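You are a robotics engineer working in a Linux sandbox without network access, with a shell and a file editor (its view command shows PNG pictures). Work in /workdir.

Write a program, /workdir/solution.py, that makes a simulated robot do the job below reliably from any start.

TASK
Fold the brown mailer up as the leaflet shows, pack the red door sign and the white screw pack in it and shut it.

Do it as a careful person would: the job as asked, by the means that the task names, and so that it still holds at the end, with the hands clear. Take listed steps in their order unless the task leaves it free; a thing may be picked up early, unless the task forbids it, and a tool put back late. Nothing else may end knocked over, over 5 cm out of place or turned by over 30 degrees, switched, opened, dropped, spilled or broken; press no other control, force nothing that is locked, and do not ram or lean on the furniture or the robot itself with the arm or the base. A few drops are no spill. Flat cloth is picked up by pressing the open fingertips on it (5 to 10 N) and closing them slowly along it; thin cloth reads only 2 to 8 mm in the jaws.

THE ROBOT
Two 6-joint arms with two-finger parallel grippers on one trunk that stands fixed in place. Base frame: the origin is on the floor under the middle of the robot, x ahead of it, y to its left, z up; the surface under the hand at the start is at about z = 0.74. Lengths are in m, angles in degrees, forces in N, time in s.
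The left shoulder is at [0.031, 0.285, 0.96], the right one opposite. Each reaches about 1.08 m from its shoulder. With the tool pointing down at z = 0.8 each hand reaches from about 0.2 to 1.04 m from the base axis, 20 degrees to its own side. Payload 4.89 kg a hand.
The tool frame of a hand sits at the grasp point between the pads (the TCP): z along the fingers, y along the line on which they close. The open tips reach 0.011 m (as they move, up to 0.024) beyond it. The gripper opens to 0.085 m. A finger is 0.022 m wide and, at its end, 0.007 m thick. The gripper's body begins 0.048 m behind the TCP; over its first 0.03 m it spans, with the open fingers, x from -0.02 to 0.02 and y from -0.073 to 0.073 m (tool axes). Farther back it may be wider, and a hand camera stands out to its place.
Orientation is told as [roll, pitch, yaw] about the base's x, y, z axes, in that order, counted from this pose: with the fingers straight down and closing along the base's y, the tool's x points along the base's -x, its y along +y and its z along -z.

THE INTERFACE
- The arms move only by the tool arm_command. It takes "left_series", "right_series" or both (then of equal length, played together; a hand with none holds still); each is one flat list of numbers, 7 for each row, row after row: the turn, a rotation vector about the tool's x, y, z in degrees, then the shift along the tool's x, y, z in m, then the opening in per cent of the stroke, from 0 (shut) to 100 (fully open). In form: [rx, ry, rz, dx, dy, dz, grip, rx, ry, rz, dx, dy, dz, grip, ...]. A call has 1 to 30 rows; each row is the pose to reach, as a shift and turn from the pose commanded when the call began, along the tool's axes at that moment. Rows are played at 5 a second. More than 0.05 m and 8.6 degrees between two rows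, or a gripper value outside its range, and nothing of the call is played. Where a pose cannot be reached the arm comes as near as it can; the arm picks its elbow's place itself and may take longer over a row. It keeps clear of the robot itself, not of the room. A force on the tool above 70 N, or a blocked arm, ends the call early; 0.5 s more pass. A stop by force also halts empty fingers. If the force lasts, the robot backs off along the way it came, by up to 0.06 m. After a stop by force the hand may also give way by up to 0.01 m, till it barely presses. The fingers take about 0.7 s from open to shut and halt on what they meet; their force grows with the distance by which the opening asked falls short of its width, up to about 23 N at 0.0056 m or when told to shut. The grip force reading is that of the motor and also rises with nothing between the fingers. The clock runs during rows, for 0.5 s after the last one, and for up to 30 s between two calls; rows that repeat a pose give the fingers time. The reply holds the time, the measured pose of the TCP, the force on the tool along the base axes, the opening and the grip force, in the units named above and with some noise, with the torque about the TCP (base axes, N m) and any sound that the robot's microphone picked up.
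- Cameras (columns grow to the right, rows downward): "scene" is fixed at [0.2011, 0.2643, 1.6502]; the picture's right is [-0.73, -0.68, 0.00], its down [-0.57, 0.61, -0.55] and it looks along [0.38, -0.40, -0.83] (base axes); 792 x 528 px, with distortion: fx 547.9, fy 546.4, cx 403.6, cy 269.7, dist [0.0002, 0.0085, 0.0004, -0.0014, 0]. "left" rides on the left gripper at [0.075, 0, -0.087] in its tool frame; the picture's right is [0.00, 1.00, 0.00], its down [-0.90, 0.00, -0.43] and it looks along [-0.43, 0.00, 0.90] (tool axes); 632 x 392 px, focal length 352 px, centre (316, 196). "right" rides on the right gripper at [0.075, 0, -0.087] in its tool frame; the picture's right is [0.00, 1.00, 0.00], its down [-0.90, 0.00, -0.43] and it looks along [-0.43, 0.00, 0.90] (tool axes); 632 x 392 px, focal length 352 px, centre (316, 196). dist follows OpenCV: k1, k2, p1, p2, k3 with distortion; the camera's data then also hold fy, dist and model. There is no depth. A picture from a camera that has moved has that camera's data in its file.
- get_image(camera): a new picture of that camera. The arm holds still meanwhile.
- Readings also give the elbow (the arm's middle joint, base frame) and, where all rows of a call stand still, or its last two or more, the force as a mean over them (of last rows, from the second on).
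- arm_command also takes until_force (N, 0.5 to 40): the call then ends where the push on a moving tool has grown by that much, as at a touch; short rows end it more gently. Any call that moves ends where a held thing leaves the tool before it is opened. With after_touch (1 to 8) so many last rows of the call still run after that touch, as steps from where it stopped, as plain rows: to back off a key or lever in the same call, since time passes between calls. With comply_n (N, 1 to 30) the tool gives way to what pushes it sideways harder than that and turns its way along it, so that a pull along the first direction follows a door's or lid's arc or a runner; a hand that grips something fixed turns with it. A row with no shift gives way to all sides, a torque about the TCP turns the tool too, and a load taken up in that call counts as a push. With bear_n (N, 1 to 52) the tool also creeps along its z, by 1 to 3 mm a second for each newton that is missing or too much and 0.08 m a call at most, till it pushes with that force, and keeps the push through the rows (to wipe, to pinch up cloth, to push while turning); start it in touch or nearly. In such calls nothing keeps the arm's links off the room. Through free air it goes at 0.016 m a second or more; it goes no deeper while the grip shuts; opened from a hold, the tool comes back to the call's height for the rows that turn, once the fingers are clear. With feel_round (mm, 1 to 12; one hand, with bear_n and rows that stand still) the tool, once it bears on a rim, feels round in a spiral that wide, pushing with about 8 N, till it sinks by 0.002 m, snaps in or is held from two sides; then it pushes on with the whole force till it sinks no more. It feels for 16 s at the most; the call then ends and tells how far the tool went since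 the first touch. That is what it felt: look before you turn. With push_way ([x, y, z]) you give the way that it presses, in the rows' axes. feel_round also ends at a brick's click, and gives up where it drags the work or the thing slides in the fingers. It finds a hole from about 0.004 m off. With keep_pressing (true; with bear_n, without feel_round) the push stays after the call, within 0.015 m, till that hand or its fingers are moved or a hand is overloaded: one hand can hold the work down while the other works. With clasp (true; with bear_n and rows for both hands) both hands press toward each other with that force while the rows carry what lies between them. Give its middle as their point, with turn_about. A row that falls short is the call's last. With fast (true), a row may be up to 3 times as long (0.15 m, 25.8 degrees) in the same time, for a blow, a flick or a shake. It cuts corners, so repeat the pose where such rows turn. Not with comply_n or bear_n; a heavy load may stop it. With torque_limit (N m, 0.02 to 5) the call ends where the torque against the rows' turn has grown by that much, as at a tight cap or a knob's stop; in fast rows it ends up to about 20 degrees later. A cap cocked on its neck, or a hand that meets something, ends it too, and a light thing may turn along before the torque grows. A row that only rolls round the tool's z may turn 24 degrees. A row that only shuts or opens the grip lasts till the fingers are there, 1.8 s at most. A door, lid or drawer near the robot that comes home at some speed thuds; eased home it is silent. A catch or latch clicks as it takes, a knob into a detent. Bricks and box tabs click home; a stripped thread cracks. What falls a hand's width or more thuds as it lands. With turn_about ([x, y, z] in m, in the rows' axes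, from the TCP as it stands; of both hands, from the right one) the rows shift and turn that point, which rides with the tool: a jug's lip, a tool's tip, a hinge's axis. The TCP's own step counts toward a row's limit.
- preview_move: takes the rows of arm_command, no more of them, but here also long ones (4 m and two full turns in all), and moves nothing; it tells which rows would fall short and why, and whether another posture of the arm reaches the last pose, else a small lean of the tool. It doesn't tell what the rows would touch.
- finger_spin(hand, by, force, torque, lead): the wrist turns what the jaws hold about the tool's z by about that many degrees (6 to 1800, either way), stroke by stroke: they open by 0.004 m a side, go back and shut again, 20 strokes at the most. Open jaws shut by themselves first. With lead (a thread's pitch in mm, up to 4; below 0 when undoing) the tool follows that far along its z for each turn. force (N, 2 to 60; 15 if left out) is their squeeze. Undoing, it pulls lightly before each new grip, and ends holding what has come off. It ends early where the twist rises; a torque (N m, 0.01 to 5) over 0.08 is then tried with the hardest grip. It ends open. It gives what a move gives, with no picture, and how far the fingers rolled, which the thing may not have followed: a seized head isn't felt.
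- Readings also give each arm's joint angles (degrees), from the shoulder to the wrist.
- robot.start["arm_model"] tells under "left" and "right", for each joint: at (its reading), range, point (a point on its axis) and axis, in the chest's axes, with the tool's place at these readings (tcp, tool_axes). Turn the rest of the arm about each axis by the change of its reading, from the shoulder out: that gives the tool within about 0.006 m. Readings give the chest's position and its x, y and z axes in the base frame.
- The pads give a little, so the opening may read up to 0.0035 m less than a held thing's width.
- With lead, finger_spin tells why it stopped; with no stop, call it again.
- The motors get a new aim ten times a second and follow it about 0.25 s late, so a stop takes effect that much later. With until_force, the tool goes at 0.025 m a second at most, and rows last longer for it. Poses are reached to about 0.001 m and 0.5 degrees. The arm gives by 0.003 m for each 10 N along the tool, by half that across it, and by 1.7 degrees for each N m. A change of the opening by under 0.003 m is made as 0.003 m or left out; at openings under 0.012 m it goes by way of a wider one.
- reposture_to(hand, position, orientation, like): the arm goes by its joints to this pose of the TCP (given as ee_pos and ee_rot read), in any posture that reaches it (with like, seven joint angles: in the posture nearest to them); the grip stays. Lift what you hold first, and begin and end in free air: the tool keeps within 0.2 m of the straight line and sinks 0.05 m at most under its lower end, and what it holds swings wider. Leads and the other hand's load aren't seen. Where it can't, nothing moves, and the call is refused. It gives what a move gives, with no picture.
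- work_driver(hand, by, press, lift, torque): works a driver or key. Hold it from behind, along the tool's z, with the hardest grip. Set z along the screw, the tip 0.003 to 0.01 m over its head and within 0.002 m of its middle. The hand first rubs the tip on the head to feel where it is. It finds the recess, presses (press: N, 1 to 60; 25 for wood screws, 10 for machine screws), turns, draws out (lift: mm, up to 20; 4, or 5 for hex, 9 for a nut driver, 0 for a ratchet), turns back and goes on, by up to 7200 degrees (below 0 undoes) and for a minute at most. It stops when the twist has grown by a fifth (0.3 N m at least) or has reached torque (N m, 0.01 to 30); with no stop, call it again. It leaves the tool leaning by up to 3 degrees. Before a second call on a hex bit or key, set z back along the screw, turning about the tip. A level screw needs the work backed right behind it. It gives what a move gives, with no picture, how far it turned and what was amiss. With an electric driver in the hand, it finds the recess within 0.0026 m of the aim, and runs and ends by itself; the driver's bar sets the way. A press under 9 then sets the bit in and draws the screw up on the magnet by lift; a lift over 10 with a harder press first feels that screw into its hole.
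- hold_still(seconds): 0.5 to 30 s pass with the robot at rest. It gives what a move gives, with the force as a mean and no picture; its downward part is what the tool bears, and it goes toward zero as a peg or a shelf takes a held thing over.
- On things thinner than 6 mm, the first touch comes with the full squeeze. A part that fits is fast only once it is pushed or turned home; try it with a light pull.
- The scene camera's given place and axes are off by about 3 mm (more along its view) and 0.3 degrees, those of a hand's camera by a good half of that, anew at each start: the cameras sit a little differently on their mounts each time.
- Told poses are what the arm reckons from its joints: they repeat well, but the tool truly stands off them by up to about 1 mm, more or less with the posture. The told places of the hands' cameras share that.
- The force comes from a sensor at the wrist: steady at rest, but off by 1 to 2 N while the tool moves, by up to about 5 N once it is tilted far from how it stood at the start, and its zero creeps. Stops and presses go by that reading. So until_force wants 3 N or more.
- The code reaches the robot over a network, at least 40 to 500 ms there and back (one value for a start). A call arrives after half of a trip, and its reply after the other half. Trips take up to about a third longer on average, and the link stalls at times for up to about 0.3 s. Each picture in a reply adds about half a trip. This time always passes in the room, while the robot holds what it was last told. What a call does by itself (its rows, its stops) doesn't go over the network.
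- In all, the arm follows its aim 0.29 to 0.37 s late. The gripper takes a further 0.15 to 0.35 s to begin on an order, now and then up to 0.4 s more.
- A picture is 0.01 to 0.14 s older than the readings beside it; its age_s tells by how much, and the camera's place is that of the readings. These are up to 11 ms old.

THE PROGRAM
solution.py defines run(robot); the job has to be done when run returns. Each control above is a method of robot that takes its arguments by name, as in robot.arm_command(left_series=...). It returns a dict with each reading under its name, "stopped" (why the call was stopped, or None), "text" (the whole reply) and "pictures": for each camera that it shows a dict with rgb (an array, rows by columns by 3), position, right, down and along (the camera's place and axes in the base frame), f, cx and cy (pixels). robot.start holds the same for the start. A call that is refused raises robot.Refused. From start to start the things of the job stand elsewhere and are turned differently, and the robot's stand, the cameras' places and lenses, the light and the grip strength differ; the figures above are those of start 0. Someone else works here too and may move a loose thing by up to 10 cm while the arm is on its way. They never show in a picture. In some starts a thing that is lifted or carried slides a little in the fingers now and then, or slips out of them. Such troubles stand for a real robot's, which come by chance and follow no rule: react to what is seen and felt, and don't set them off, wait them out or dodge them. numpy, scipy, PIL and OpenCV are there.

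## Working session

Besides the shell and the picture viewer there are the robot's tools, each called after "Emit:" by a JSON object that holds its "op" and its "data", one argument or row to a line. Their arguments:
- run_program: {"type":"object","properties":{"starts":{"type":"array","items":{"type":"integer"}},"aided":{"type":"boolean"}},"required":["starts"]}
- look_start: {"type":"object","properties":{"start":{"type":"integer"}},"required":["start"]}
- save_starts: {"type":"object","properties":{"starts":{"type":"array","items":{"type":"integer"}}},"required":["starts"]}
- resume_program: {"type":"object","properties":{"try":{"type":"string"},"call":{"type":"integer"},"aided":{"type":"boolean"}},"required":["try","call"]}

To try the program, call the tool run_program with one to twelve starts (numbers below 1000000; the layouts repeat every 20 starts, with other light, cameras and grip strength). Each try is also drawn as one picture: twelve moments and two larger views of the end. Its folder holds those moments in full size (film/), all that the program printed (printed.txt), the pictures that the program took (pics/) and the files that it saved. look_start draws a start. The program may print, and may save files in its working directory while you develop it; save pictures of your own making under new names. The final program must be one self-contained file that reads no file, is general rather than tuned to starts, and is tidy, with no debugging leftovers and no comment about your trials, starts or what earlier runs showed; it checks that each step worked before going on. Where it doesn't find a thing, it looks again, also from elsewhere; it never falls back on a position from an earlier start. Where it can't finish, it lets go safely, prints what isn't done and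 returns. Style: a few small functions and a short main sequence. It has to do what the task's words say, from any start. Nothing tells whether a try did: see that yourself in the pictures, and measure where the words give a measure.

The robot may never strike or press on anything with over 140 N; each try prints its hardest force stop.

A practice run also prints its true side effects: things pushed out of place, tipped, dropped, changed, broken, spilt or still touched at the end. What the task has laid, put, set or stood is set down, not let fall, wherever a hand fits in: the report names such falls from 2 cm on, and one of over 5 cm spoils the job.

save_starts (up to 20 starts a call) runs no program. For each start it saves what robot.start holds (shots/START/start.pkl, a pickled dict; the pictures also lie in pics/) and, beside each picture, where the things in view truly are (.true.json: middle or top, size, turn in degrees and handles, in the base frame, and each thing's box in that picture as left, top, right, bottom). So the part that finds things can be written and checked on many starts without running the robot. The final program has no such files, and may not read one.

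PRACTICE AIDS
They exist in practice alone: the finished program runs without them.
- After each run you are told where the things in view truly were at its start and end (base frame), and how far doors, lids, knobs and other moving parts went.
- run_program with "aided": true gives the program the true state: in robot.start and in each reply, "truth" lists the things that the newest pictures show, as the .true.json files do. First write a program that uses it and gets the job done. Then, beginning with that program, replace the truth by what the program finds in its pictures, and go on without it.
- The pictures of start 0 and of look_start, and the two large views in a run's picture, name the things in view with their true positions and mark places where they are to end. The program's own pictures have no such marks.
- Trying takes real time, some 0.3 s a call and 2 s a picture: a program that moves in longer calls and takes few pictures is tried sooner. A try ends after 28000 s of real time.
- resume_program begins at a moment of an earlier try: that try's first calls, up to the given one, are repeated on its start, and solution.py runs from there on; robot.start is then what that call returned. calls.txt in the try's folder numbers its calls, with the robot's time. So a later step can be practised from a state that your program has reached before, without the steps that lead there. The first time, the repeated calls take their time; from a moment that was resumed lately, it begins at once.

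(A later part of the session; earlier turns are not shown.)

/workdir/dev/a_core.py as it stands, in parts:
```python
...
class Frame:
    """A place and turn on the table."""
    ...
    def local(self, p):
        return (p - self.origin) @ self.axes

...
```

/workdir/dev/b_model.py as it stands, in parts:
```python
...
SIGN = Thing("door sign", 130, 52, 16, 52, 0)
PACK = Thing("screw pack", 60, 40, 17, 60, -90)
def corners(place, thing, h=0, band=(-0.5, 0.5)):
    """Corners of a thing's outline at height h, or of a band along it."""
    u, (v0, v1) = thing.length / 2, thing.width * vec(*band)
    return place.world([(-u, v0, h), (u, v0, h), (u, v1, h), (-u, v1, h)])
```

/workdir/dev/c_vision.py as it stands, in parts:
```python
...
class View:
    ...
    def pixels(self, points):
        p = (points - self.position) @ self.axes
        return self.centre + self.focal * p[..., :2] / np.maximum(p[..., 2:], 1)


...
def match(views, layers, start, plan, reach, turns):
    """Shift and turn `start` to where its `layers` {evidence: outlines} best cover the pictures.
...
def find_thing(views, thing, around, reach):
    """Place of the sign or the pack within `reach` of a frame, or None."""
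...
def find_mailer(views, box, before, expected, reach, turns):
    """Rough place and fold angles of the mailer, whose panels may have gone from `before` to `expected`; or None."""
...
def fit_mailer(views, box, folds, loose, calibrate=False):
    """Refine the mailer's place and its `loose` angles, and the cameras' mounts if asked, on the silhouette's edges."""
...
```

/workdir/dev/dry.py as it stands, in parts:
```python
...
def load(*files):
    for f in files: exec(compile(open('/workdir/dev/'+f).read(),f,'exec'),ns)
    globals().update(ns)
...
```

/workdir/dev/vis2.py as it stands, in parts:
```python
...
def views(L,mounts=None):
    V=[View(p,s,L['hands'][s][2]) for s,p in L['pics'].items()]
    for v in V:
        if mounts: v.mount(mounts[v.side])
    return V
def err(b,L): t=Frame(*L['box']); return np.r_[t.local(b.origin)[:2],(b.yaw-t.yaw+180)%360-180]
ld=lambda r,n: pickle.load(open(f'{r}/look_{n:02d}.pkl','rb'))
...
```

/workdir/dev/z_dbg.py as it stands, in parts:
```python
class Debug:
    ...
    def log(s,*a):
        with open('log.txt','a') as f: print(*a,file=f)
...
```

```bash
cd /workdir/dev; cat m_truth.py e_main.py z_dbg.py vis2.py lg.sh; ls ../runs | tail -20
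```

```text
import pickle
from collections import namedtuple
Thing = namedtuple("Thing", "name length width height span cam")
SIGN, PACK = Thing("red door sign", 130, 52, 16, 52, 0), Thing("white screw pack", 60, 40, 17, 60, -90)
LEAF = {(547,-54):880,(466,-37):730,(431,129):820,(486,-84):845,(560,63):855,(555,-154):865,(456,-108):865,(392,-8):700,(446,-136):730,(492,-97):755,
        (466,-31):770,(541,-8):865,(460,-28):825,(388,-50):760,(446,34):780,(382,-105):745,(481,-8):780,(494,92):800,(502,-56):790,(490,-183):780}


class Job:
    def __init__(self, robot):
        self.robot, self.arms, self.n = robot, Arms(robot), 0
        DBG.upd(robot.start)
        self.box, self.folds, self.places = Frame(480, -30, 740, -90), {}, {}

    def shoot(self, tag, sides=(1, -1)):
        pics, seen = {}, []
        for side in sides:
            r = self.robot.get_image(camera=HAND[side]); DBG.upd(r); pics[side] = r["pictures"][HAND[side]]; seen += DBG.seen
        DBG.seen = list(set(seen))
        f = DBG.frame(); self.n += 1
        pickle.dump(dict(tag=tag, pics=pics, box=(*f.origin, f.yaw), before=(*self.box.origin, self.box.yaw), T={n: DBG.T[n] for n in DBG.seen}, folds={n: t['now'] for n, t in DBG.T.items() if 'now' in t},
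                         hands={s: self.arms.measured(s) for s in HAND}), open('look_%02d.pkl' % self.n, 'wb'))
        DBG.show('%d:%s' % (self.n, tag), self, False)
        self.box = f
        self.folds = {n: t['now'] for n, t in DBG.T.items() if 'now' in t}
        self.places = {t: Frame(*vec(*DBG.T[t.name]['centre']) * 1000 - (0, 0, t.height / 2), DBG.T[t.name]['yaw']) for t in (SIGN, PACK) if t.name in DBG.T}
        DBG.log('   box', f.origin.round(1), round(f.yaw, 1), {t.name[:3]: (f.local(p.origin).round().tolist(), round(p.yaw - f.yaw), DBG.T[t.name]['tilt']) for t, p in self.places.items()})

    def survey(self):
        park(self)
        self.shoot('survey')
        over = Frame(*self.box.origin, -90)
        self.arms.move({side: [over.pose(side, (150, 60, 340), attitude(8, 0, 0))] for side in HAND})
        self.shoot('turned')
        self.depth = LEAF[min(LEAF, key=lambda k: np.linalg.norm(self.box.origin[:2] - k))]

    def look(self, expected):
        park(self)
        self.shoot('look')

    def inspect(self, thing):
        p = self.places[thing]; side = 1 if p.origin[1] < self.box.origin[1] else -1
        self.arms.go(side, Frame(*p.origin, -90).pose(side, (0, 40, 170), attitude(0, 12), 85))
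        self.shoot('inspect', (side,))
        return self.places[thing]


# ---------------------------------------------------------------- the job

def let_go(job):
    """Open the fingers a little and draw both hands back along their own axes."""
    arms = job.arms
    arms.move({side: [arms.shifted(side, 0, min(arms.measured(side)[2] + 15, 85))] * 3 for side in HAND})
    arms.move({side: [arms.shifted(side, -arms.aim[side][1][:, 2] * 70)] for side in HAND}, 15)


def attempt(job, name, action, done, folds=None, tries=3):
    """Do a step, and again while the cameras do not show it done. `folds` are the angles that it should leave."""
    for _ in range(tries):
        if done():
            return
        DBG.log('==', name)  #DBG
        try:
            action()
        except Failed as trouble:
            print("%s: %s" % (name, trouble))
            DBG.log('FAILED', trouble)  #DBG
            let_go(job)
        job.look(folds or {})
    if not done():
        raise Failed("could not " + name)


def fold(job, name, action, side, folds, slack=20):
    """A step that is done when the panels stand within `slack` of these angles."""
    attempt(job, name, lambda: action(job, side),
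            lambda: all(abs(job.folds.get(panel, 0) - angle) < slack for panel, angle in folds.items()), folds)


def place_mailer(job, x, y):
    goal = Frame(x, y, job.box.origin[2], -90)
    attempt(job, "set the mailer square", lambda: slide(job, goal),
            lambda: np.linalg.norm(job.box.origin - goal.origin) < 15 and abs(job.box.yaw - goal.yaw) < 4, tries=5)


def corners(frame, thing):
    return frame.world([(u * thing.length / 2, v * thing.width / 2, 0) for u in (-1, 1) for v in (-1, 1)])


def make_room(job):
    """Choose the y for the work between the sign and the pack, and set either aside if it lies too near."""
    right, left = sorted((SIGN, PACK), key=lambda thing: job.places[thing].origin[1])
    low, high = corners(job.places[right], right)[:, 1].max(), corners(job.places[left], left)[:, 1].min()
    y = np.clip(min((low + high) / 2, high - 262), -100, 80)
    for thing in (SIGN, PACK):
        x, old_y, z = job.places[thing].origin
        goal = Frame(x, y + np.sign(old_y - y) * 310, z, 0)
        attempt(job, "set the %s aside" % thing.name, lambda: carry(job, thing, goal, ((0, 25),)),
                lambda: np.abs(corners(job.places[thing], thing)[:, 1] - y).min() > 255)
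    return y


def fold_mailer(job):
    y = make_room(job)
    worker = 1 if y < 0 else -1
    place_mailer(job, max(min(430, job.depth - 340), job.box.origin[0] - 100, 365), y)
    fold(job, "lift the tuck flap", lift_tuck, worker, {"tuck": 36})
    fold(job, "raise the back wall", raise_back, worker, {"back": 83})
    place_mailer(job, np.clip(job.depth - 200, 505, 535), y)
    fold(job, "raise the front wall", raise_front, worker, {"front": 85})
    for side, hand in HAND.items():
        fold(job, "fold the %s ears in" % hand, fold_ears, side, {hand + " front ear": 88, hand + " back ear": 88})
    for side, hand in HAND.items():
        fold(job, "roll the %s wall over" % hand, roll_side, side, {hand + " outer": 90, hand + " top": 88, hand + " inner": 92})
    for side, hand in HAND.items():
        fold(job, "fold the %s wing" % hand, fold_wing, side, {hand + " wing": 98})
    fold(job, "fold the tuck flap", fold_tuck, -1, {"lid": -27, "tuck": 62})


def lies_inside(job, thing, least_v):
    u, v, _ = job.box.local(corners(job.places[thing], thing)).T
    return np.abs(u).max() < 88 and least_v < v.min() and v.max() < 62


def run(robot):
    job = Job(robot)
    try:
        job.survey()
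        fold_mailer(job)
        attempt(job, "pack the door sign", lambda: pack(job, SIGN, 1, 11), lambda: lies_inside(job, SIGN, -50))
        attempt(job, "push the door sign back", lambda: push_sign_back(job, -1), lambda: lies_inside(job, SIGN, -5))
        attempt(job, "pack the screw pack", lambda: pack(job, PACK, -26, CARD), lambda: lies_inside(job, PACK, -52))
        fold(job, "shut the lid", shut_lid, -1, {"lid": 90, "tuck": 90}, 6)
    except Failed as trouble:
        print("Not done: %s." % trouble)


class Debug:
    """practice only"""
    T = {}; seen = []; job = None; last = {}
    NAMES = {'front wall':'front','back wall':'back','tuck flap':'tuck','lid':'lid'}
    def log(s,*a):
        with open('log.txt','a') as f: print(*a,file=f)
    def short(s,n):
        n=n.replace('brown mailer ','')
        return s.NAMES.get(n,n.replace(' lid wing',' wing').replace(' wall top',' top').replace(' wall',''))
    def upd(s,r):
        if 'truth' in r:
            for t in r['truth']: s.T[s.short(t['name'])]=t
            s.seen=[s.short(t['name']) for t in r['truth']]
    def reply(s,arms,rows):
        s.upd(arms.reading)
        ex=[l[:150] for l in arms.reading['text'].split('\n') if not l.startswith(('clock','left_','right_','chest','left joints','right joints')) and 'as much as was asked' not in l and 'so far' not in l]
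        if ex: s.log('   !',ex)
    def folds(s): return {n:s.T[n]['now'] for n in s.seen if 'now' in s.T[n]}
    def frame(s):
        m=s.T['brown mailer']; c=vec(*m['centre'])*1000; yaw=m['yaw']
        ns=[n for n in s.seen if n in PANELS and PANELS[n][0]=='floor' and n in s.T]
        pl=placed_panels({n:t['now'] for n,t in s.T.items() if 'now' in t})
        CEN={'front':(0,-59),'back':(0,59),'lid':(0,118),'tuck':(0,232.4)}
        for sd,h in HAND.items(): CEN.update({h+' outer':(sd*98.3,0),h+' top':(sd*157.4,0),h+' inner':(sd*164.1,0),h+' front ear':(sd*95,-89.2),h+' back ear':(sd*95,89.2)})
        P=[vec(0,0,0)];Q=[c]
        for n in s.seen:
            if n in CEN and (PANELS[n][0]=='floor' or PANELS[n][0] in s.seen) and abs(s.T[n]['pivot'][2]-.7415)<.002:
                P.append(pl[n][0]@vec(*CEN[n],MID)+pl[n][1]);Q.append(vec(*s.T[n]['pivot'])*1000)
        P=np.array(P)@[1,1j,0];Q=np.array(Q)@[1,1j,0]
        if len(P)>2:
            y=np.degrees(np.angle(((Q-Q.mean())*np.conj(P-P.mean())).sum())); yaw=float(np.clip(y,yaw-.5,yaw+.5))
        o=(Q-P*np.exp(1j*np.radians(yaw))).mean()
        return Frame(o.real,o.imag,740,yaw)
    def show(s,tag,job,hands=True):
        if 'brown mailer' not in s.T: return
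        f=job.box; a=job.arms; o=[tag,'t%.0f'%a.reading['clock']]
        if hands:
            for sd in (-1,1):
                p,R,g=a.measured(sd); o.append('%s%s F%s g%.1f'%(HAND[sd][0].upper(),f.local(p+R[:,2]*tip_reach(g)).round(1).tolist(),(a.force(sd)@f.axes).round(1).tolist(),g))
        t=s.frame(); o.append('| d%s %.1f%s'%(f.local(t.origin)[:2].round(1).tolist(),t.yaw-f.yaw,' TILT%s'%s.T['brown mailer']['tilt'] if s.T['brown mailer']['tilt'] else ''))
        o.append(' '.join('%s=%.0f'%(''.join(w[0] for w in n.split()) if ' ' in n else n,v) for n,v in sorted(s.folds().items()) if abs(v)>0.9 and abs(v-s.last.get(n,999))>0.6)); s.last={**s.last,**{n:v for n,v in s.folds().items() if abs(v-s.last.get(n,999))>0.6}}
        s.log(' '.join(o).replace(', ',','))


DBG = Debug()
import pickle,glob,cv2,sys,time,numpy as np
ns={}
for f in('a_core','b_model','c_vision'): exec(compile(open(f'/workdir/dev/{f}.py').read(),f,'exec'),ns)
globals().update(ns); np.set_printoptions(precision=1,suppress=True,linewidth=200)
def views(L,mounts=None):
    V=[View(p,s,L['hands'][s][2]) for s,p in L['pics'].items()]
    for v in V:
        if mounts: v.mount(mounts[v.side])
    return V
def err(b,L): t=Frame(*L['box']); return np.r_[t.local(b.origin)[:2],(b.yaw-t.yaw+180)%360-180]
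ld=lambda r,n: pickle.load(open(f'{r}/look_{n:02d}.pkl','rb'))
if __name__=='__main__':
  for r in sorted(glob.glob('/workdir/runs/041*')):
    A,B=ld(r,1),ld(r,2); t=time.time(); V=views(A)
    box,folds=find_mailer(V,Frame(480,-30,740,-90),{},{},300,range(-180,180,5)); t1=time.time()-t
    b1=fit_mailer(V,box,folds,[])[0]; W=views(B); b2=fit_mailer(W,b1,folds,[])[0]
    per=[err(fit_mailer([v],b1,folds,[])[0],A) for v in V]
    t=time.time(); b3,_,m=fit_mailer(V+W,b1,folds,[],True)
    print(r[-7:],'coarse',err(box,A),'R',per[0],'L',per[1],'both',err(b1,A),'turned',err(b2,A),'calib',err(b3,A),m[1][:3],m[1][3:]*10,m[-1][:3],'%.1fs %.1fs'%(t1,time.time()-t))
#!/bin/bash
# compact log of the newest run (or $1)
d=${1:-$(ls -d /workdir/runs/* | tail -1)}; [ -d "$d" ] || d=$(ls -d /workdir/runs/$1*|head -1)
sed -E 's/ t[0-9]+//; s/\.0([],] ?)/\1/g' $d/log.txt | cut -c1-220; tail -2 $d/printed.txt
027_start3
028_start3
029_start3
030_start3
031_start3
032_start3
033_start3
034_start3
035_start3
036_start3
037_start3
038_start3
039_start3
040_start3
041_start0
041_start11
041_start14
041_start15
041_start19
041_start7
```

```bash
cd /workdir/dev; ls ../runs/041_start7 ../runs/041_start0; grep -E "^==|^[0-9]+:|box|FAILED" ../runs/041_start7/log.txt | cut -c1-200; cat dry.py t10.py t11.py
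```

```text
../runs/041_start0:
calls.txt
film
film.png
log.txt
look_01.pkl
look_02.pkl
look_03.pkl
look_04.pkl
look_05.pkl
look_06.pkl
look_07.pkl
look_08.pkl
look_09.pkl
look_10.pkl
look_11.pkl
look_12.pkl
pics
printed.txt
solution.py

../runs/041_start7:
calls.txt
film
film.png
log.txt
look_01.pkl
look_02.pkl
look_03.pkl
look_04.pkl
look_05.pkl
look_06.pkl
look_07.pkl
look_08.pkl
look_09.pkl
look_10.pkl
look_11.pkl
look_12.pkl
look_13.pkl
look_14.pkl
look_15.pkl
look_16.pkl
look_17.pkl
look_18.pkl
look_19.pkl
look_20.pkl
look_21.pkl
look_22.pkl
look_23.pkl
pics
printed.txt
solution.py
1:survey t2 | d[-21.8,-87.6] -38.2 
   box [392.4  -8.2 740. ] -128.2 {'red': ([-301.0, -143.0, 0.0], 50, 0), 'whi': ([205.0, 213.0, -0.0], 2, 0)}
2:turned t6 | d[-0.0,-0.1] -0.0 
   box [392.3  -8.2 740. ] -128.2 {'red': ([-301.0, -143.0, 0.0], 50, 0), 'whi': ([205.0, 213.0, -0.0], 2, 0)}
== set the white screw pack aside
3:inspect t10 | d[-0.0,-0.0] 0.0 
   box [392.3  -8.1 740. ] -128.2 {'red': ([-301.0, -143.0, 0.0], 50, 0), 'whi': ([205.0, 213.0, -0.0], 2, 0)}
4:look t30 | d[0.0,-0.0] -0.1 
   box [392.3  -8.1 740. ] -128.3 {'red': ([-301.0, -143.0, 0.0], 50, 0), 'whi': ([223.0, 228.0, -1.0], 128, 0)}
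== set the mailer square
5:look t47 | d[-2.8,3.7] -6.2 
   box [368.7 -11.1 740. ] -96.2 {'red': ([-337.0, 62.0, 0.0], 18, 0), 'whi': ([304.0, 97.0, -0.0], 96, 0)}
== set the mailer square
6:look t61 | d[-0.7,1.7] -1.4 
   box [366.7 -13.3 740. ] -91.4 {'red': ([-333.0, 91.0, 0.0], 13, 0), 'whi': ([309.0, 74.0, -0.0], 91, 0)}
== lift the tuck flap
7:look t100 | d[-0.0,0.1] -0.1 
   box [366.9 -13.3 740. ] -91.4 {'red': ([-333.0, 91.0, 0.0], 13, 0), 'whi': ([309.0, 74.0, -0.0], 91, 0)}
== raise the back wall
8:look t142 | d[0.0,-0.4] -0.1 
   box [366.4 -13.3 740. ] -91.5 {'red': ([-333.0, 91.0, 0.0], 14, 0), 'whi': ([309.0, 75.0, -0.0], 92, 0)}
== set the mailer square
9:look t160 | d[-0.7,-10.4] 0.5 lid=10
   box [494.6 -13.3 740. ] -89.5 {'red': ([-331.0, -26.0, 0.0], 12, 0), 'whi': ([310.0, -64.0, -0.0], 90, 0)}
== raise the front wall
10:look t215 | d[0.7,1.4] 0.6 
   box [496. -14. 740.] -89.0 {'red': ([-331.0, -24.0, 0.0], 11, 0), 'whi': ([309.0, -69.0, -0.0], 89, 0)}
== fold the right ears in
11:look t261 | d[-0.3,0.7] 0.2 
   box [496.7 -13.7 740. ] -88.8 {'red': ([-331.0, -24.0, 0.0], 11, 0), 'whi': ([309.0, -70.0, -0.0], 89, 0)}
== fold the left ears in
12:look t308 | d[0.3,0.3] -0.2 
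   box [497. -14. 740.] -89.0 {'red': ([-332.0, -25.0, 0.0], 11, 0), 'whi': ([309.0, -70.0, -0.0], 89, 0)}
== roll the right wall over
FAILED a move was stopped: stopped in row 3 (left hand): the force on the tool passed its limit at 70 N (the readings are from after the stop); the commanded pose is now the measured one
13:look t379 | d[-0.6,3.4] -2.0 lid=7 rt=87
   box [500.4 -13.4 740. ] -91.0 {'red': ([-330.0, -40.0, 0.0], 13, 0), 'whi': ([312.0, -62.0, -0.0], 91, 0)}
== roll the left wall over
14:look t434 | d[4.9,5.4] 3.0 li=101 lt=78
   box [505.7 -18.3 740. ] -88.0 {'red': ([-337.0, -28.0, 0.0], 10, 0), 'whi': ([303.0, -83.0, -0.0], 88, 0)}
== fold the right wing
15:look t462 | d[0.3,-0.0] 0.0 lid=7
   box [505.7 -18.7 740. ] -88.0 {'red': ([-337.0, -28.0, 0.0], 10, 0), 'whi': ([303.0, -83.0, -0.0], 88, 0)}
== fold the left wing
16:look t491 | d[0.0,0.0] 0.0 lid=7
   box [505.7 -18.7 740. ] -88.0 {'red': ([-337.0, -28.0, 0.0], 10, 0), 'whi': ([303.0, -83.0, -0.0], 88, 0)}
== fold the tuck flap
17:look t522 | d[-0.3,0.7] 0.0 ri=93 ro=90
   box [506.3 -18.3 740. ] -88.0 {'red': ([-337.0, -28.0, 0.0], 10, 0), 'whi': ([303.0, -84.0, -0.0], 88, 0)}
== pack the door sign
18:inspect t524 | d[0.0,0.0] 0.0 
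   box [506.3 -18.3 740. ] -88.0 {'red': ([-337.0, -28.0, 0.0], 10, 0), 'whi': ([303.0, -84.0, -0.0], 88, 0)}
19:look t548 | d[-12.4,-68.3] 4.5 rt=86 tuck=58
   box [437.7  -8.3 740. ] -83.5 {'red': ([0.0, 6.0, 3.0], 4, 0), 'whi': ([313.0, -40.0, -0.0], 84, 0)}
== push the door sign back
20:look t567 | d[0.0,0.0] 0.2 
   box [437.7  -8.3 740. ] -83.3 {'red': ([1.0, 23.0, 3.0], -1, 0), 'whi': ([313.0, -42.0, -0.0], 83, 0)}
== pack the screw pack
21:inspect t569 | d[0.0,0.0] 0.0 
   box [437.7  -8.3 740. ] -83.3 {'red': ([1.0, 23.0, 3.0], -1, 0), 'whi': ([313.0, -42.0, -0.0], 83, 0)}
22:look t591 | d[0.0,0.0] 0.0 
   box [437.7  -8.3 740. ] -83.3 {'red': ([1.0, 23.0, 3.0], -1, 0), 'whi': ([-0.0, -26.0, 2.0], 0, 0)}
== shut the lid
23:look t629 | d[-0.2,1.0] -0.0 ro=90
   box [438.7  -8.  740. ] -83.3 {'red': ([1.0, 23.0, 3.0], -1, 0), 'whi': ([-0.0, -26.0, 2.0], 0, 0)}
"""dry run: plays step functions against a mock, reports clearances per move"""
from check import *
import check,inspect
class _D:
    def show(s,*a,**k): pass
    def reply(s,*a): pass
    def upd(s,*a): pass
    def log(s,*a): pass
ns['DBG']=_D()
def load(*files):
    for f in files: exec(compile(open('/workdir/dev/'+f).read(),f,'exec'),ns)
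    globals().update(ns)
_cache={}
def pts(g):
    g=int(round(g/4)*4)
    if g not in _cache: _cache[g]=hand_parts(g)
    return _cache[g]
check.cloud=lambda pose:{k:v@pose[1].T+pose[0] for k,v in pts(pose[2]).items()}
class MockArms(Arms):
    def __init__(s,job):
        s.job=job; s.q={sd:home(sd) for sd in HAND}; s.aim={sd:(*fk(sd,s.q[sd])[:2],85.) for sd in HAND}; s.t=0; s.n=0; s.reading={'text':'','stopped':None}; s.quiet=False; s.heard="click click"
    def measured(s,side): return (*s.aim[side][:2],56)
    def force(s,side): return vec(*[np.nan]*3)
    def wait(s,t): s.t+=t
    def move(s,paths,step=40,**o):
        rows=s.rows(paths,step); n=len(rows[next(iter(rows))]); s.t+=n*.2+.8*(1+(n-1)//30); J=s.job; f=J.box
        best={}; 
        def upd(k,v,i):
            if k not in best or v<best[k][0]: best[k]=(v,i)
        for i in range(n):
            for sd in rows: s.aim[sd]=rows[sd][i]; s.q[sd]=ik(sd,s.aim[sd],s.q[sd])
            if s.quiet: continue
            loc={sd:(f.local(s.aim[sd][0]),f.axes.T@s.aim[sd][1],s.aim[sd][2]) for sd in HAND}
            for sd in loc:
                low=min(v[:,2].min() for v in check.cloud(loc[sd]).values())
                if low<0: loc[sd]=(loc[sd][0]-vec(0,0,low),*loc[sd][1:])
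            if np.linalg.norm(loc[1][0]-loc[-1][0])<330: upd('HANDS',hands(loc[1],loc[-1])-8,i)
            upd('ARMS',arms_clear(s.q[-1],s.q[1])-15,i)
            for sd in rows:
                L=links(sd,s.q[sd]); upd('LOW'+HAND[sd][0],(L[:,2]-L[:,3]).min()-740-25,i)
                e=np.linalg.norm(fk(sd,s.q[sd])[0]-s.aim[sd][0]); upd('REACH',8-e*4,i)
                upd('ROLL'+HAND[sd][0],158-abs(s.q[sd][5]),i); upd('ELBOW'+HAND[sd][0],163-s.q[sd][2],i); C=np.concatenate(list(check.cloud(s.aim[sd]).values())); upd('BODY',(C[:,0]-np.where(C[:,2]<870,165,105)).min(),i); upd('W2',abs(sin(s.q[sd][4]))*60-8,i)
                for k,d in clear(loc[sd],J.folds,6).items():
                    if k[0]=='table' and k[1] in('pad','holder') or k[0] in J.moving: continue
                    upd(HAND[sd][0]+':%s/%s'%k,d,i)
        bad=['%s %.0f@%d/%d'%(k,*v,n) for k,v in best.items() if v[0]<6]
        if bad:
            st=[x for x in inspect.stack()[1:5] if x.filename.endswith('.py') and x.function not in('go','<module>')]
            print('  ','<'.join('%s:%d'%(x.function,x.lineno) for x in st[:2]),'; '.join(bad))
class MockJob:
    def __init__(s,x=470,y=0,yaw=-90):
        s.box=Frame(x,y,740,yaw); s.folds={}; s.moving=(); s.arms=MockArms(s)
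    def look(s,*a,**k): pass
    def do(s,fn,*a,moving=(),then={}):
        t=s.arms.t; s.moving=moving; print(fn.__name__,*[x for x in a if isinstance(x,(int,str))]); fn(s,*a); s.folds.update(then); s.moving=()
        print('      [%.0f s]'%(s.arms.t-t))
def fake_push(job,side,way,force,reach,step):
    d=2 if way[2]<-.5 else 4
    job.arms.go(side,job.arms.shifted(side,way*d)); job.arms.t+=4; return d
import dry; from dry import *
load('d_steps.py'); from dry import *
ns['push_until']=fake_push; ns['DBG'].T={}
def D(fn,*a,**k): J.do(fn,*a,**k); J.do(park)
what=sys.argv[1]; x,y=map(float,sys.argv[2:4]); J=MockJob(x,y); sd=1 if y<0 else -1
J.arms.quiet=True; park(J); J.arms.quiet=False
if what=='back':
    D(lift_tuck,sd,moving=('tuck',),then={'tuck':30})
    D(raise_back,sd,moving=('tuck','lid','back','left wing','right wing'),then={'back':81,'lid':10})
else:
    J.folds={'back':81,'lid':10,'tuck':27}
    D(raise_front,sd,moving=('front',),then={'front':85})
    for s in (1,-1): D(fold_ears,s,moving=(HAND[s]+' front ear',HAND[s]+' back ear'),then={HAND[s]+' front ear':87,HAND[s]+' back ear':87})
    for s in (1,-1): D(roll_side,s,moving=[HAND[s]+n for n in(' outer',' top',' inner',' front ear',' back ear')],then={HAND[s]+n:90 for n in(' outer',' top',' inner')})
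    J.folds.update(back=89,front=89,lid=7)
    for s in (1,-1): D(fold_wing,s,moving=(HAND[s]+' wing',),then={HAND[s]+' wing':95})
    D(fold_tuck,-1,moving=('tuck','lid'),then={'tuck':62,'lid':-25})
    D(carry,-1,Frame(502,y+350,740,66),52,0,(0,2))
    D(push_sign_back,-1)
    D(carry,1,Frame(503,y-300,740,-127),60,-90,(0,-24))
    D(shut_lid,-1,moving=('tuck','lid','left wing','right wing'),then={'lid':90,'tuck':90})
import dry; from dry import *
load('d_steps.py','m_truth.py','e_main.py'); from dry import *
import json
ns['push_until']=fake_push; ns['DBG'].T={}
for s in map(int,sys.argv[1:]):
    T={t['name']:t for t in json.load(open(f'/workdir/shots/{s}/pics/000_scene.true.json'))['things']}
    fr=lambda n: Frame(T[n]['centre'][0]*1000,T[n]['centre'][1]*1000,740,T[n]['yaw'])
    b=fr('brown mailer'); J=MockJob(480,-30); print('== start',s,b.origin,b.yaw)
    S=pickle.load(open(f'/workdir/shots/{s}/start.pkl','rb'))
    for sd in HAND: J.arms.aim[sd]=(vec(*S[HAND[sd]+'_ee_pos'])*1000,*J.arms.aim[sd][1:]); J.arms.q[sd]=ik(sd,J.arms.aim[sd],J.arms.q[sd])
    park(J); J.box=b; over=Frame(*b.origin,-90)
    J.arms.move({side: [over.pose(side, (150, 60, 340), attitude(8, 0, 0))] for side in HAND})
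    J.places={t:fr(t.name) for t in (SIGN,PACK)}; J.depth=LEAF[min(LEAF,key=lambda k:np.linalg.norm(b.origin[:2]-k))]
    def inspect_(thing):
        p=J.places[thing]; side = 1 if p.origin[1] < J.box.origin[1] else -1
        J.arms.go(side, Frame(*p.origin, -90).pose(side, (0, 40, 170), attitude(0, 12), 85)); return p
    J.inspect=inspect_
    def att(job,name,action,done,folds=None,tries=3):
        if not done(): print(' ',name); action(); park(J)
    ns['attempt']=att
    y=make_room(J); x=max(min(430, J.depth - 340), b.origin[0] - 100, 365); print('  goal',x,round(y)); place_mailer(J,x,y)
    J.box=Frame(530,y,740,-90); park(J); pack(J,SIGN,2); park(J); pack(J,PACK,-26); park(J)
```

```bash
cd /workdir/dev; cat > vis3.py <<'E'
from vis2 import *
import re
EXP={'lift the tuck flap':{'tuck':36},'raise the back wall':{'back':83},'raise the front wall':{'front':85},'fold the tuck flap':{'lid':-27,'tuck':62},'shut the lid':{'lid':90,'tuck':90}}
for h in('left','right'):
    EXP['fold the %s ears in'%h]={h+' front ear':88,h+' back ear':88}; EXP['roll the %s wall over'%h]={h+' outer':90,h+' top':88,h+' inner':92}; EXP['fold the %s wing'%h]={h+' wing':98}
def steps(r):
    out={}; name=None
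    for l in open(r+'/log.txt'):
        if l.startswith('=='): name=l[3:].strip()
        m=re.match(r'(\d+):(\w+)',l)
        if m: out[int(m[1])]=(name,m[2])
    return out
def short(f): return ' '.join('%s=%.0f'%(''.join(w[0] for w in n.split()) if ' ' in n else n,v) for n,v in f.items())
def calib(r):
    A,B=ld(r,1),ld(r,2); V=views(A)
    box,folds=find_mailer(V,Frame(480,-30,740,-90),{},{},300,range(-180,180,5))
    b1=fit_mailer(V,box,folds,[])[0]; return fit_mailer(V+views(B),b1,folds,[],True)
if __name__=='__main__':
  for r in [glob.glob('/workdir/runs/'+a)[0] for a in sys.argv[1:]]:
    box,folds,m=calib(r); print(r)
    for n,(name,tag) in steps(r).items():
        if tag!='look': continue
        L=ld(r,n); V=views(L,m); ex=EXP.get(name,{}); t=time.time()
        if name=='set the mailer square': box=Frame(*L['before'])
        f=find_mailer(V,box,folds,ex,110,range(-40,41,5))
        if f is None: print(n,name,'NONE'); continue
        e0=err(f[0],L)
        loose=list({*ex,*[p for p in('lid','tuck','front','back') if abs(folds.get(p,0))>1 or p=='lid' and folds.get('back',0)>20]})
        box,folds,_=fit_mailer(V,*f,loose)
        print(n,name[:22].ljust(22),e0,err(box,L),'%.1fs'%(time.time()-t),short({k:folds[k] for k in loose}),'|',short({k:L['folds'].get(k,0) for k in loose}))
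E
python3 vis3.py 041_start7 041_start0 041_start15
```

```text
/workdir/runs/041_start7
4 set the white screw pa [-0.9  0.4  0.1] [-0.9 -0.5  0.1] 0.7s  | 
5 set the mailer square  [-1.2  0.2  1.2] [-0.6  0.4  0.2] 0.7s  | 
6 set the mailer square  [ 0.6  2.3 -0.6] [-0.5  0.   0.1] 0.7s  | 
7 lift the tuck flap     [-0.5 -0.1  0.2] [-0.4  0.1  0.1] 1.1s tuck=27 | tuck=23
8 raise the back wall    [-0.4  0.5  0.2] [-0.5  0.2  0.1] 1.1s back=87 tuck=26 | back=80 tuck=24
9 set the mailer square  [ 0.8  6.4 -0.5] [-0.7  0.5  0.1] 0.8s tuck=23 back=75 lid=11 | tuck=24 back=80 lid=10
10 raise the front wall   [-1.4 -0.9 -0.4] [-1.1  0.7  0.1] 1.1s front=86 tuck=23 back=75 lid=12 | front=85 tuck=24 back=76 lid=10
11 fold the right ears in [-0.8  0.1 -0.1] [-1.2  0.4  0. ] 1.2s front=83 tuck=23 rbe=88 rfe=89 back=74 lid=11 | front=83 tuck=24 rbe=85 rfe=88 back=74 lid=9
12 fold the left ears in  [-1.6  0.1  0.2] [-1.1  0.7  0.1] 1.3s front=84 lfe=89 tuck=23 lbe=88 back=76 lid=10 | front=83 lfe=88 tuck=24 lbe=86 back=76 lid=9
13 roll the right wall ov [ -0.3 -10.7  -2.8] [-1.4  0.1  0.3] 0.9s lid=9 front=89 rt=88 tuck=22 back=87 ro=90 ri=92 | lid=7 front=88 rt=87 tuck=24 back=87 ro=90 ri=92
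14 roll the left wall ove [ 1.5 -5.2  0.3] [-1.1  0.1  0.3] 1.4s front=90 tuck=22 back=88 lo=90 lt=88 li=92 lid=9 | front=89 tuck=24 back=89 lo=90 lt=78 li=101 lid=8
15 fold the right wing    [-1.4  0.1  0.3] [-1.3  0.4  0.1] 1.2s front=90 tuck=23 back=90 rw=99 lid=6 | front=89 tuck=24 back=89 rw=96 lid=7
16 fold the left wing     [-1.3  0.4  0.1] [-1.3  0.4  0.2] 1.2s front=91 lw=97 tuck=23 back=90 lid=5 | front=90 lw=96 tuck=24 back=89 lid=7
17 fold the tuck flap     [-1.  -0.3  0.2] [-1.1  0.4 -0.1] 1.3s front=90 tuck=61 back=90 lid=-24 | front=90 tuck=62 back=91 lid=-26
19 pack the door sign     [-2.5  5.3  0.5] [-0.9  1.   0.1] 0.8s front=89 tuck=57 back=89 lid=-26 | front=86 tuck=58 back=86 lid=-26
20 push the door sign bac [-0.9  1.  -0.1] [-1.2  0.3 -0.1] 0.8s front=90 tuck=57 back=88 lid=-24 | front=89 tuck=58 back=89 lid=-26
22 pack the screw pack    [-1.2  0.3 -0.1] [-1.3  0.3 -0.2] 0.5s front=90 tuck=56 back=88 lid=-24 | front=89 tuck=58 back=89 lid=-26
23 shut the lid           [-1.1 -0.7 -0.1] [-1.3  0.1 -0.1] 1.1s front=90 tuck=90 back=91 lid=90 | front=89 tuck=88 back=91 lid=91
/workdir/runs/041_start0
4 set the white screw pa [ 0.  1. -0.] [-0.3  1.5 -0.1] 0.7s  | 
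5 set the mailer square  [-0.5  5.  -0.5] [ 0.5  1.7 -0.1] 0.7s  | 
6 set the mailer square  [-1.2  2.7 -0. ] [ 0.3  1.6 -0. ] 0.8s  | 
7 lift the tuck flap     [ 0.3  1.6 -0. ] [ 0.5  1.4 -0. ] 1.2s tuck=27 | tuck=23
8 raise the back wall    [ 0.5  1.4 -0. ] [ 0.2  1.3 -0.1] 1.2s back=83 tuck=26 | back=80 tuck=25
9 set the mailer square  [0.1 1.7 0.5] [ 0.4  1.9 -0.1] 0.8s tuck=24 back=75 lid=12 | tuck=25 back=80 lid=10
10 raise the front wall   [ 0.2  0.5 -0.5] [0.4 1.7 0. ] 1.2s front=1 tuck=23 back=75 lid=12 | front=0 tuck=25 back=76 lid=10
11 raise the front wall   [-0.2  0.5 -0.5] [ 0.5  1.8 -0.1] 1.3s front=2 tuck=23 back=75 lid=12 | front=0 tuck=24 back=76 lid=10
12 raise the front wall   [ 0.3 -0.1 -0.6] [ 0.6  1.5 -0.1] 1.3s front=4 tuck=23 back=75 lid=12 | front=2 tuck=24 back=76 lid=9
/workdir/runs/041_start15
3 set the mailer square  [-0.6 -1.7  0.1] [ 0.9 -1.4 -0.1] 0.8s  | 
4 lift the tuck flap     [ 0.6 -1.4 -0.1] [ 0.3 -1.1 -0.1] 1.1s tuck=31 | tuck=22
5 raise the back wall    [ 0.8 -5.3 -0. ] [ 0.5 -1.3 -0.1] 1.2s back=87 tuck=24 | back=80 tuck=24
6 set the mailer square  [-0.9  3.6 -0.2] [ 0.7 -1.1 -0.2] 0.8s tuck=31 back=75 lid=7 | tuck=24 back=80 lid=10
7 set the mailer square  [0.1 3.  0. ] [ 0.1 -0.9  0. ] 0.8s tuck=23 back=74 lid=11 | tuck=24 back=80 lid=10
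8 raise the front wall   [-0.3 -1.9 -0.4] [-0.  -1.1 -0.1] 1.2s front=2 tuck=22 back=74 lid=11 | front=0 tuck=23 back=74 lid=10
9 raise the front wall   [-0.4 -2.4 -0.5] [-0.2 -0.6  0. ] 1.2s front=86 tuck=22 back=74 lid=11 | front=86 tuck=23 back=74 lid=10
10 fold the right ears in [-0.2 -1.3 -0.2] [-0.7 -0.8 -0.1] 1.3s front=83 tuck=23 rbe=88 rfe=88 back=75 lid=10 | front=83 tuck=23 rbe=85 rfe=89 back=75 lid=9
11 fold the left ears in  [-0.7 -1.2  0.1] [-0.6 -0.8  0. ] 1.3s front=84 lfe=88 tuck=23 lbe=88 back=77 lid=9 | front=83 lfe=87 tuck=23 lbe=87 back=76 lid=9
12 roll the right wall ov [ -4.2 -17.9  -5.1] [-0.8 -1.   0.1] 1.4s lid=9 front=88 rt=88 tuck=23 back=88 ro=90 ri=92 | lid=8 front=88 rt=86 tuck=23 back=88 ro=90 ri=94
13 roll the left wall ove [ 0.2 -7.3  0.1] [-0.9 -2.  -0. ] 1.4s front=91 tuck=23 back=90 lo=91 lt=88 li=92 lid=7 | front=89 tuck=23 back=89 lo=90 lt=78 li=101 lid=8
14 fold the right wing    [-1.2 -2.3  0.3] [-0.7 -1.8  0.2] 1.2s front=91 tuck=23 back=89 rw=97 lid=7 | front=89 tuck=23 back=89 rw=97 lid=7
15 fold the left wing     [-0.7 -2.5 -0.1] [-0.5 -1.7 -0.1] 1.2s front=91 lw=98 tuck=23 back=89 lid=8 | front=90 lw=97 tuck=23 back=89 lid=7
16 fold the tuck flap     [ 0.5 -2.1  0.2] [-0.6 -1.5 -0. ] 1.3s front=91 tuck=61 back=87 lid=-21 | front=90 tuck=62 back=90 lid=-25
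18 pack the door sign     [-3.5  0.8  1.5] [-0.5 -0.7  0.3] 0.8s front=90 tuck=55 back=87 lid=-22 | front=87 tuck=56 back=87 lid=-26
19 push the door sign bac [-0.5 -1.1  0. ] [-0.9 -1.9  0.1] 0.8s front=91 tuck=55 back=87 lid=-21 | front=89 tuck=56 back=89 lid=-25
21 pack the screw pack    [-0.9 -1.9  0.1] [-0.6 -1.9  0.2] 0.8s front=91 tuck=55 back=86 lid=-20 | front=89 tuck=56 back=89 lid=-25
22 shut the lid           [-3.2 -5.4 -1.6] [-0.9 -2.   0. ] 1.3s front=90 tuck=90 back=91 lid=90 | front=89 tuck=88 back=91 lid=91
```

```bash
cd /workdir/dev; cat > vis4.py <<'E'
from vis3 import *
NM={SIGN:'red door sign',PACK:'white screw pack'}
def terr(p,L,thing):
    t=L['T'].get(NM[thing])
    if p is None: return 'None(%s)'%(t is not None)
    if t is None: return 'unseen %s'%p.origin
    f=Frame(*np.array(t['centre'])*1000,t['yaw']); return '%s'%np.r_[f.local(p.origin)[:2],(p.yaw-f.yaw+90)%180-90]
if __name__=='__main__':
  for r in [glob.glob('/workdir/runs/'+a)[0] for a in sys.argv[1:]]:
    box,folds,m=calib(r); print(r)
    for n,(name,tag) in steps(r).items():
        if n>2 and tag!='inspect' and not name.startswith(('pack','push','set the w','set the r')): continue
        L=ld(r,n); V=views(L,m); t=time.time(); o=[]
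        for thing in (SIGN,PACK):
            p=find_thing(V,thing,Frame(520,0,740,0),520); o.append(terr(p,L,thing).ljust(20))
        print(n,tag.ljust(8),(name or '')[:22].ljust(22),*o,'%.1fs'%(time.time()-t))
E
python3 vis4.py 041_start7 041_start0 041_start15 041_start11 041_start14 041_start19
```

```text
/workdir/runs/041_start7
1 survey                          [-2.9  0.6  0. ]     [-2.2 -0.4  0. ]     3.0s
2 turned                          None(True)           None(True)           2.5s
3 inspect  set the white screw pa None(True)           [-2.2 -0.4 -1. ]     1.2s
4 look     set the white screw pa None(True)           [ 1.  2. -1.]        2.6s
18 inspect  pack the door sign     [-0.4  3.1  3. ]     None(True)           1.5s
19 look     pack the door sign     [-1.   0.2 -1. ]     [1. 2. 0.]           2.7s
20 look     push the door sign bac [0.1 1.  0. ]        [1. 2. 0.]           2.9s
21 inspect  pack the screw pack    None(True)           [1. 2. 0.]           1.4s
22 look     pack the screw pack    [0.1 1.  0. ]        [-0.9  1.1  0. ]     2.7s
/workdir/runs/041_start0
1 survey                          [-2.2  0.   1. ]     [-1.9 -0.4  0. ]     2.5s
2 turned                          None(True)           None(True)           3.1s
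3 inspect  set the white screw pa None(True)           [-1.2  0.7  1. ]     1.3s
4 look     set the white screw pa [0. 0. 2.]           [0. 0. 0.]           2.5s
/workdir/runs/041_start15
1 survey                          [-0.4 -0.9  0. ]     None(True)           2.5s
2 turned                          None(True)           None(False)          2.5s
17 inspect  pack the door sign     [-0.9  0.4  0. ]     None(True)           1.4s
18 look     pack the door sign     [-1.2 -1.9 -1. ]     [-2.2 -0.1 -1. ]     3.1s
19 look     push the door sign bac [-0.1 -1.   0. ]     [-2.2 -0.1 -1. ]     3.4s
20 inspect  pack the screw pack    None(True)           [-0.4 -0.9 -1. ]     1.7s
21 look     pack the screw pack    [-1.1 -0.9  0. ]     [-0.1 -1.  -1. ]     3.4s
/workdir/runs/041_start11
1 survey                          [ 1.4 -0.   0. ]     [-3.1 -0.5  0. ]     5.4s
2 turned                          None(True)           None(True)           7.0s
16 inspect  pack the door sign     [-2.1 -0.6  0. ]     None(True)           4.0s
17 look     pack the door sign     [ 1.4 -0.1 -1. ]     [-2.   0.3  0. ]     6.1s
18 inspect  pack the door sign     [ 1.4 -0.1  1. ]     None(True)           3.6s
19 look     pack the door sign     [0.1 1.  1. ]        [-2.   0.3  0. ]     7.0s
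20 look     push the door sign bac [0. 0. 0.]           [-3.1 -0.5  0. ]     5.5s
21 inspect  pack the screw pack    None(True)           [-1.1 -0.8  0. ]     2.0s
22 look     pack the screw pack    [-1.   0.2  0. ]     [0. 0. 1.]           5.3s
/workdir/runs/041_start14
1 survey                          [-0.1 -1.   0. ]     [-3.2  0.1  1. ]     4.4s
2 turned                          None(True)           None(True)           7.4s
16 inspect  pack the door sign     [-1.3 -2.9  3. ]     None(True)           2.3s
17 look     pack the door sign     [-3.   0.5  0. ]     [-4.1  0.4 -1. ]     5.4s
18 look     push the door sign bac [-0.9  1.1  0. ]     [-4.1  0.4  1. ]     5.3s
19 inspect  pack the screw pack    None(True)           [-1.9  0.7  1. ]     2.4s
20 look     pack the screw pack    [-3.   0.4  0. ]     [-0.9  1.1  1. ]     4.4s
/workdir/runs/041_start19
1 survey                          [-2.2  0.3  0. ]     None(True)           3.9s
2 turned                          None(True)           None(True)           3.9s
3 inspect  set the red door sign  [-1.3  0.6  1. ]     None(True)           1.9s
4 look     set the red door sign  [-2.  1.  0.]        [-3.1 -0.7  1. ]     3.8s
17 inspect  pack the door sign     [-2.  1.  0.]        None(True)           1.9s
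18 look     pack the door sign     [ 0.2  1.  -1. ]     [-2.2 -0.2  1. ]     3.3s
19 look     push the door sign bac [-0.7  1.2  0. ]     [-3.1 -0.7  1. ]     3.7s
20 inspect  pack the screw pack    None(True)           [-2.2 -0.2  1. ]     1.8s
21 look     pack the screw pack    [-0.7  1.2  0. ]     [-2.6 -1.5  0. ]     3.7s
22 inspect  pack the screw pack    None(True)           [-3.1 -0.6  0. ]     1.9s
23 look     pack the screw pack    [-0.7  1.2  0. ]     [-1.   0.2  0. ]     3.6s
```

```bash
cd /workdir/dev; cat > vis5.py <<'E'
from vis4 import *
tiles=[]
for r,n,thing in (('041_start7',18,SIGN),('041_start14',16,SIGN),('041_start15',17,SIGN),('041_start7',3,PACK),('041_start19',22,PACK),('041_start15',20,PACK)):
    r='/workdir/runs/'+r; m=calib(r)[2]; L=ld(r,n); V=views(L,m); v=V[0]
    p=find_thing(V,thing,Frame(520,0,740,0),520); t=L['T'][NM[thing]]; f=Frame(t['centre'][0]*1000,t['centre'][1]*1000,740,t['yaw'])
    im=list(L['pics'].values())[0]['rgb'][:,:,::-1].copy(); c=v.pixels(f.origin).astype(int); K=3
    big=cv2.resize(im,None,fx=K,fy=K,interpolation=cv2.INTER_CUBIC)
    for fr,col in((f,(0,255,0)),(p,(255,0,0))):
        for h in (0,thing.height): cv2.polylines(big,[np.int32((v.pixels(corners(fr,thing,h))+.5)*K-.5)],True,col,1)
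    big=cv2.copyMakeBorder(big,400,400,400,400,cv2.BORDER_CONSTANT); x,y=c*K+400
    tiles.append(big[y-250:y+250,x-280:x+280]); print(t)
cv2.imwrite('/tmp/o.png',np.vstack([np.hstack(tiles[:3]),np.hstack(tiles[3:])]))
E
python3 vis5.py
```

```text
{'name': 'red door sign', 'centre': [0.466, 0.317, 0.748], 'size': [0.13, 0.052, 0.016], 'yaw': -78.0, 'tilt': 0, 'foot_top_z': [0.74, 0.756]}
{'name': 'red door sign', 'centre': [0.483, 0.395, 0.748], 'size': [0.13, 0.052, 0.016], 'yaw': 6.0, 'tilt': 0, 'foot_top_z': [0.74, 0.756]}
{'name': 'red door sign', 'centre': [0.451, 0.269, 0.748], 'size': [0.13, 0.052, 0.016], 'yaw': 24.0, 'tilt': 0, 'foot_top_z': [0.74, 0.756]}
{'name': 'white screw pack', 'centre': [0.433, -0.301, 0.748], 'size': [0.06, 0.04, 0.017], 'yaw': -126.0, 'tilt': 0, 'foot_top_z': [0.74, 0.757]}
{'name': 'white screw pack', 'centre': [0.54, -0.383, 0.748], 'size': [0.06, 0.04, 0.017], 'yaw': -120.0, 'tilt': 0, 'foot_top_z': [0.74, 0.757]}
{'name': 'white screw pack', 'centre': [0.451, -0.409, 0.748], 'size': [0.06, 0.04, 0.017], 'yaw': -67.0, 'tilt': 0, 'foot_top_z': [0.74, 0.757]}
```

View /tmp/o.png

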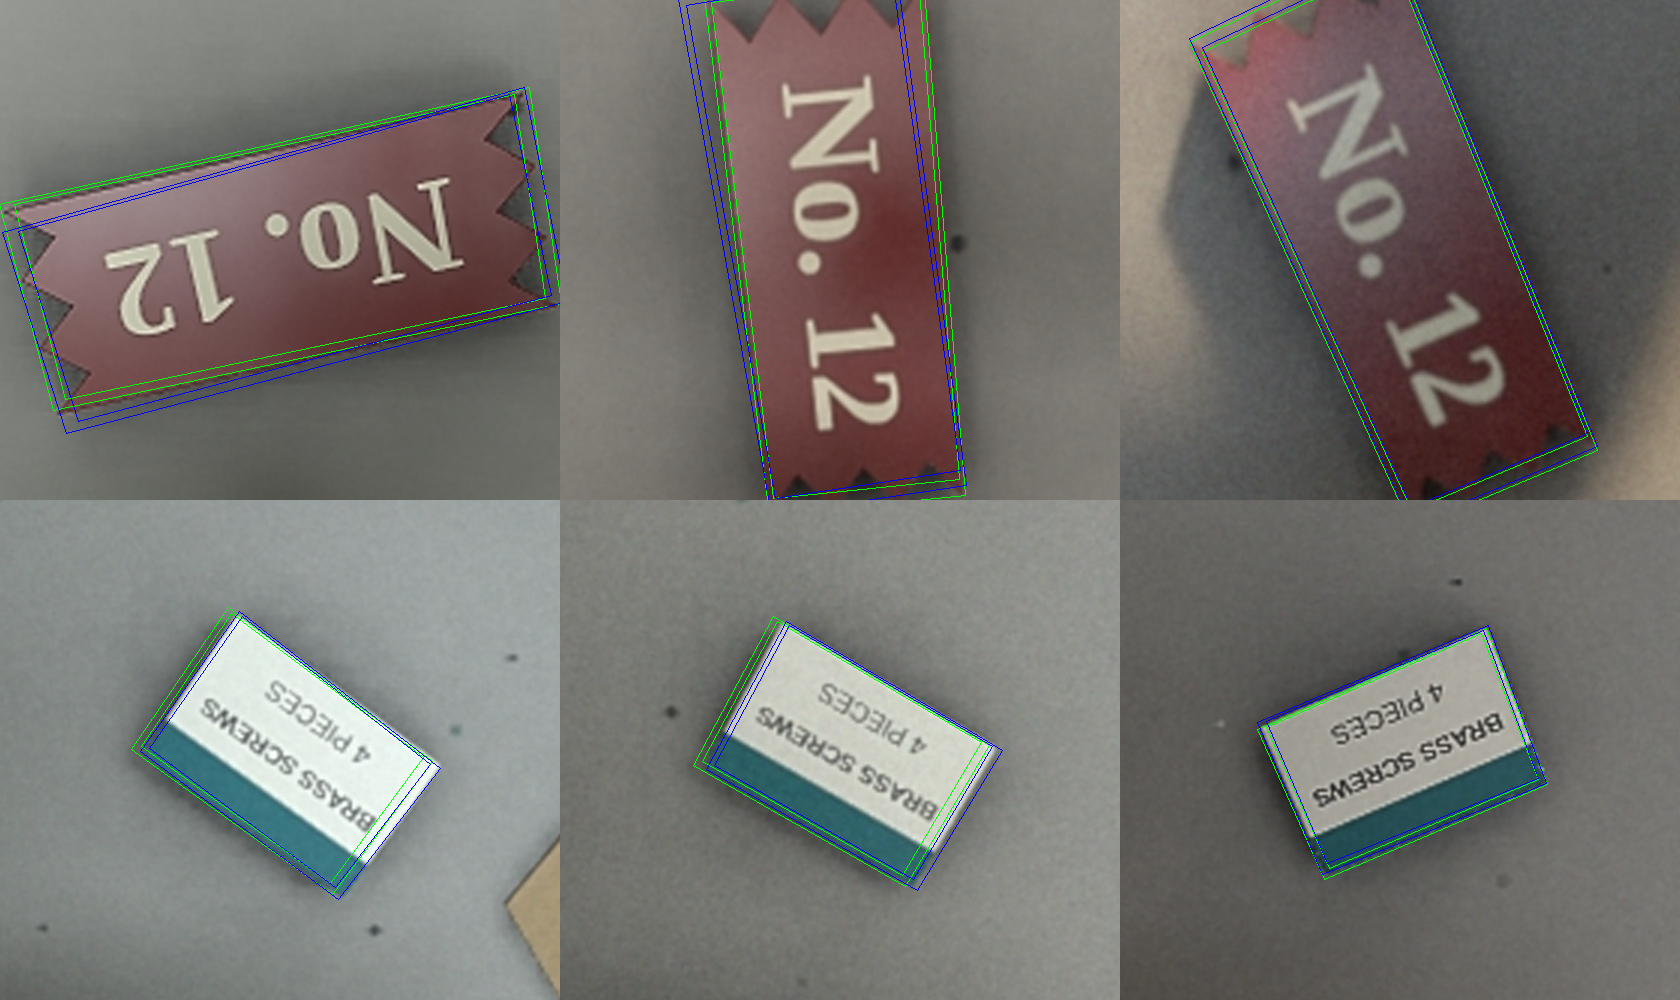

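```bash
cd /workdir/dev; cat > /tmp/a.py <<'E'
from vis2 import *
rows=[]
for r in ('041_start7','041_start15','041_start0'):
    r='/workdir/runs/'+r
    rows.append(np.hstack([cv2.resize(ld(r,n)['pics'][s]['rgb'][:,:,::-1],None,fx=.75,fy=.75,interpolation=cv2.INTER_AREA) for n in (1,2) for s in (-1,1)]))
cv2.imwrite('/tmp/o.png',np.vstack(rows))
E
PYTHONPATH=. python3 /tmp/a.py; cat ../shots/7/pics/000_scene.true.json | python3 -c "
import json,sys
for t in json.load(sys.stdin)['things']:
    if 'now' not in t: print(t)"; ls /workdir /workdir/*.png
```

```text
{'name': 'brown mailer', 'centre': [0.392, -0.008, 0.741], 'size': [0.196, 0.118, 0.003], 'yaw': -128.0, 'tilt': 0, 'foot_top_z': [0.74, 0.743], 'box': [385, 170, 530, 284]}
{'name': 'red door sign', 'centre': [0.466, 0.317, 0.748], 'size': [0.13, 0.052, 0.016], 'yaw': -78.0, 'tilt': 0, 'foot_top_z': [0.74, 0.756], 'box': [372, 367, 437, 480]}
{'name': 'brown mailer inside', 'top': [0.395, -0.011, 0.743], 'size': [0.152, 0.091], 'yaw': -128.0}
{'name': 'white screw pack', 'centre': [0.433, -0.301, 0.748], 'size': [0.06, 0.04, 0.017], 'yaw': -126.0, 'tilt': 0, 'foot_top_z': [0.74, 0.757], 'box': [412, 82, 450, 114]}
{'name': 'orange t-shirt', 'centre': [0.597, -0.59, 0.775], 'corners': [[0.489, -0.522, 0.744], [0.569, -0.69, 0.746], [0.7, -0.653, 0.747], [0.636, -0.505, 0.75]], 'top_z': 0.867, 'own_corners': [[0.517, -0.585, 0.742], [0.592, -0.567, 0.741], [0.614, -0.688, 0.741], [0.537, -0.517, 0.743]], 'lies_open': 0.17, 'neck': [0.689, -0.642, 0.742]}
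{'name': 'mailer leaflet', 'centre': [0.836, 0.051, 0.873], 'size': [0.42, 0.193, 0.265], 'yaw': -98.0, 'tilt': 0, 'foot_top_z': [0.74, 1.005], 'box': [-7, -1, 258, 385]}
/workdir:
__pycache__
dev
pics
runs
shots
solution.py
start0Traceback (most recent call last):
  File "/tmp/a.py", line 1, in <module>
    from vis2 import *
  File "/workdir/dev/vis2.py", line 1, in <module>
    import pickle,glob,cv2,sys,time,numpy as np
ModuleNotFoundError: No module named 'cv2'
ls: cannot access '/workdir/*.png': No such file or directory
```

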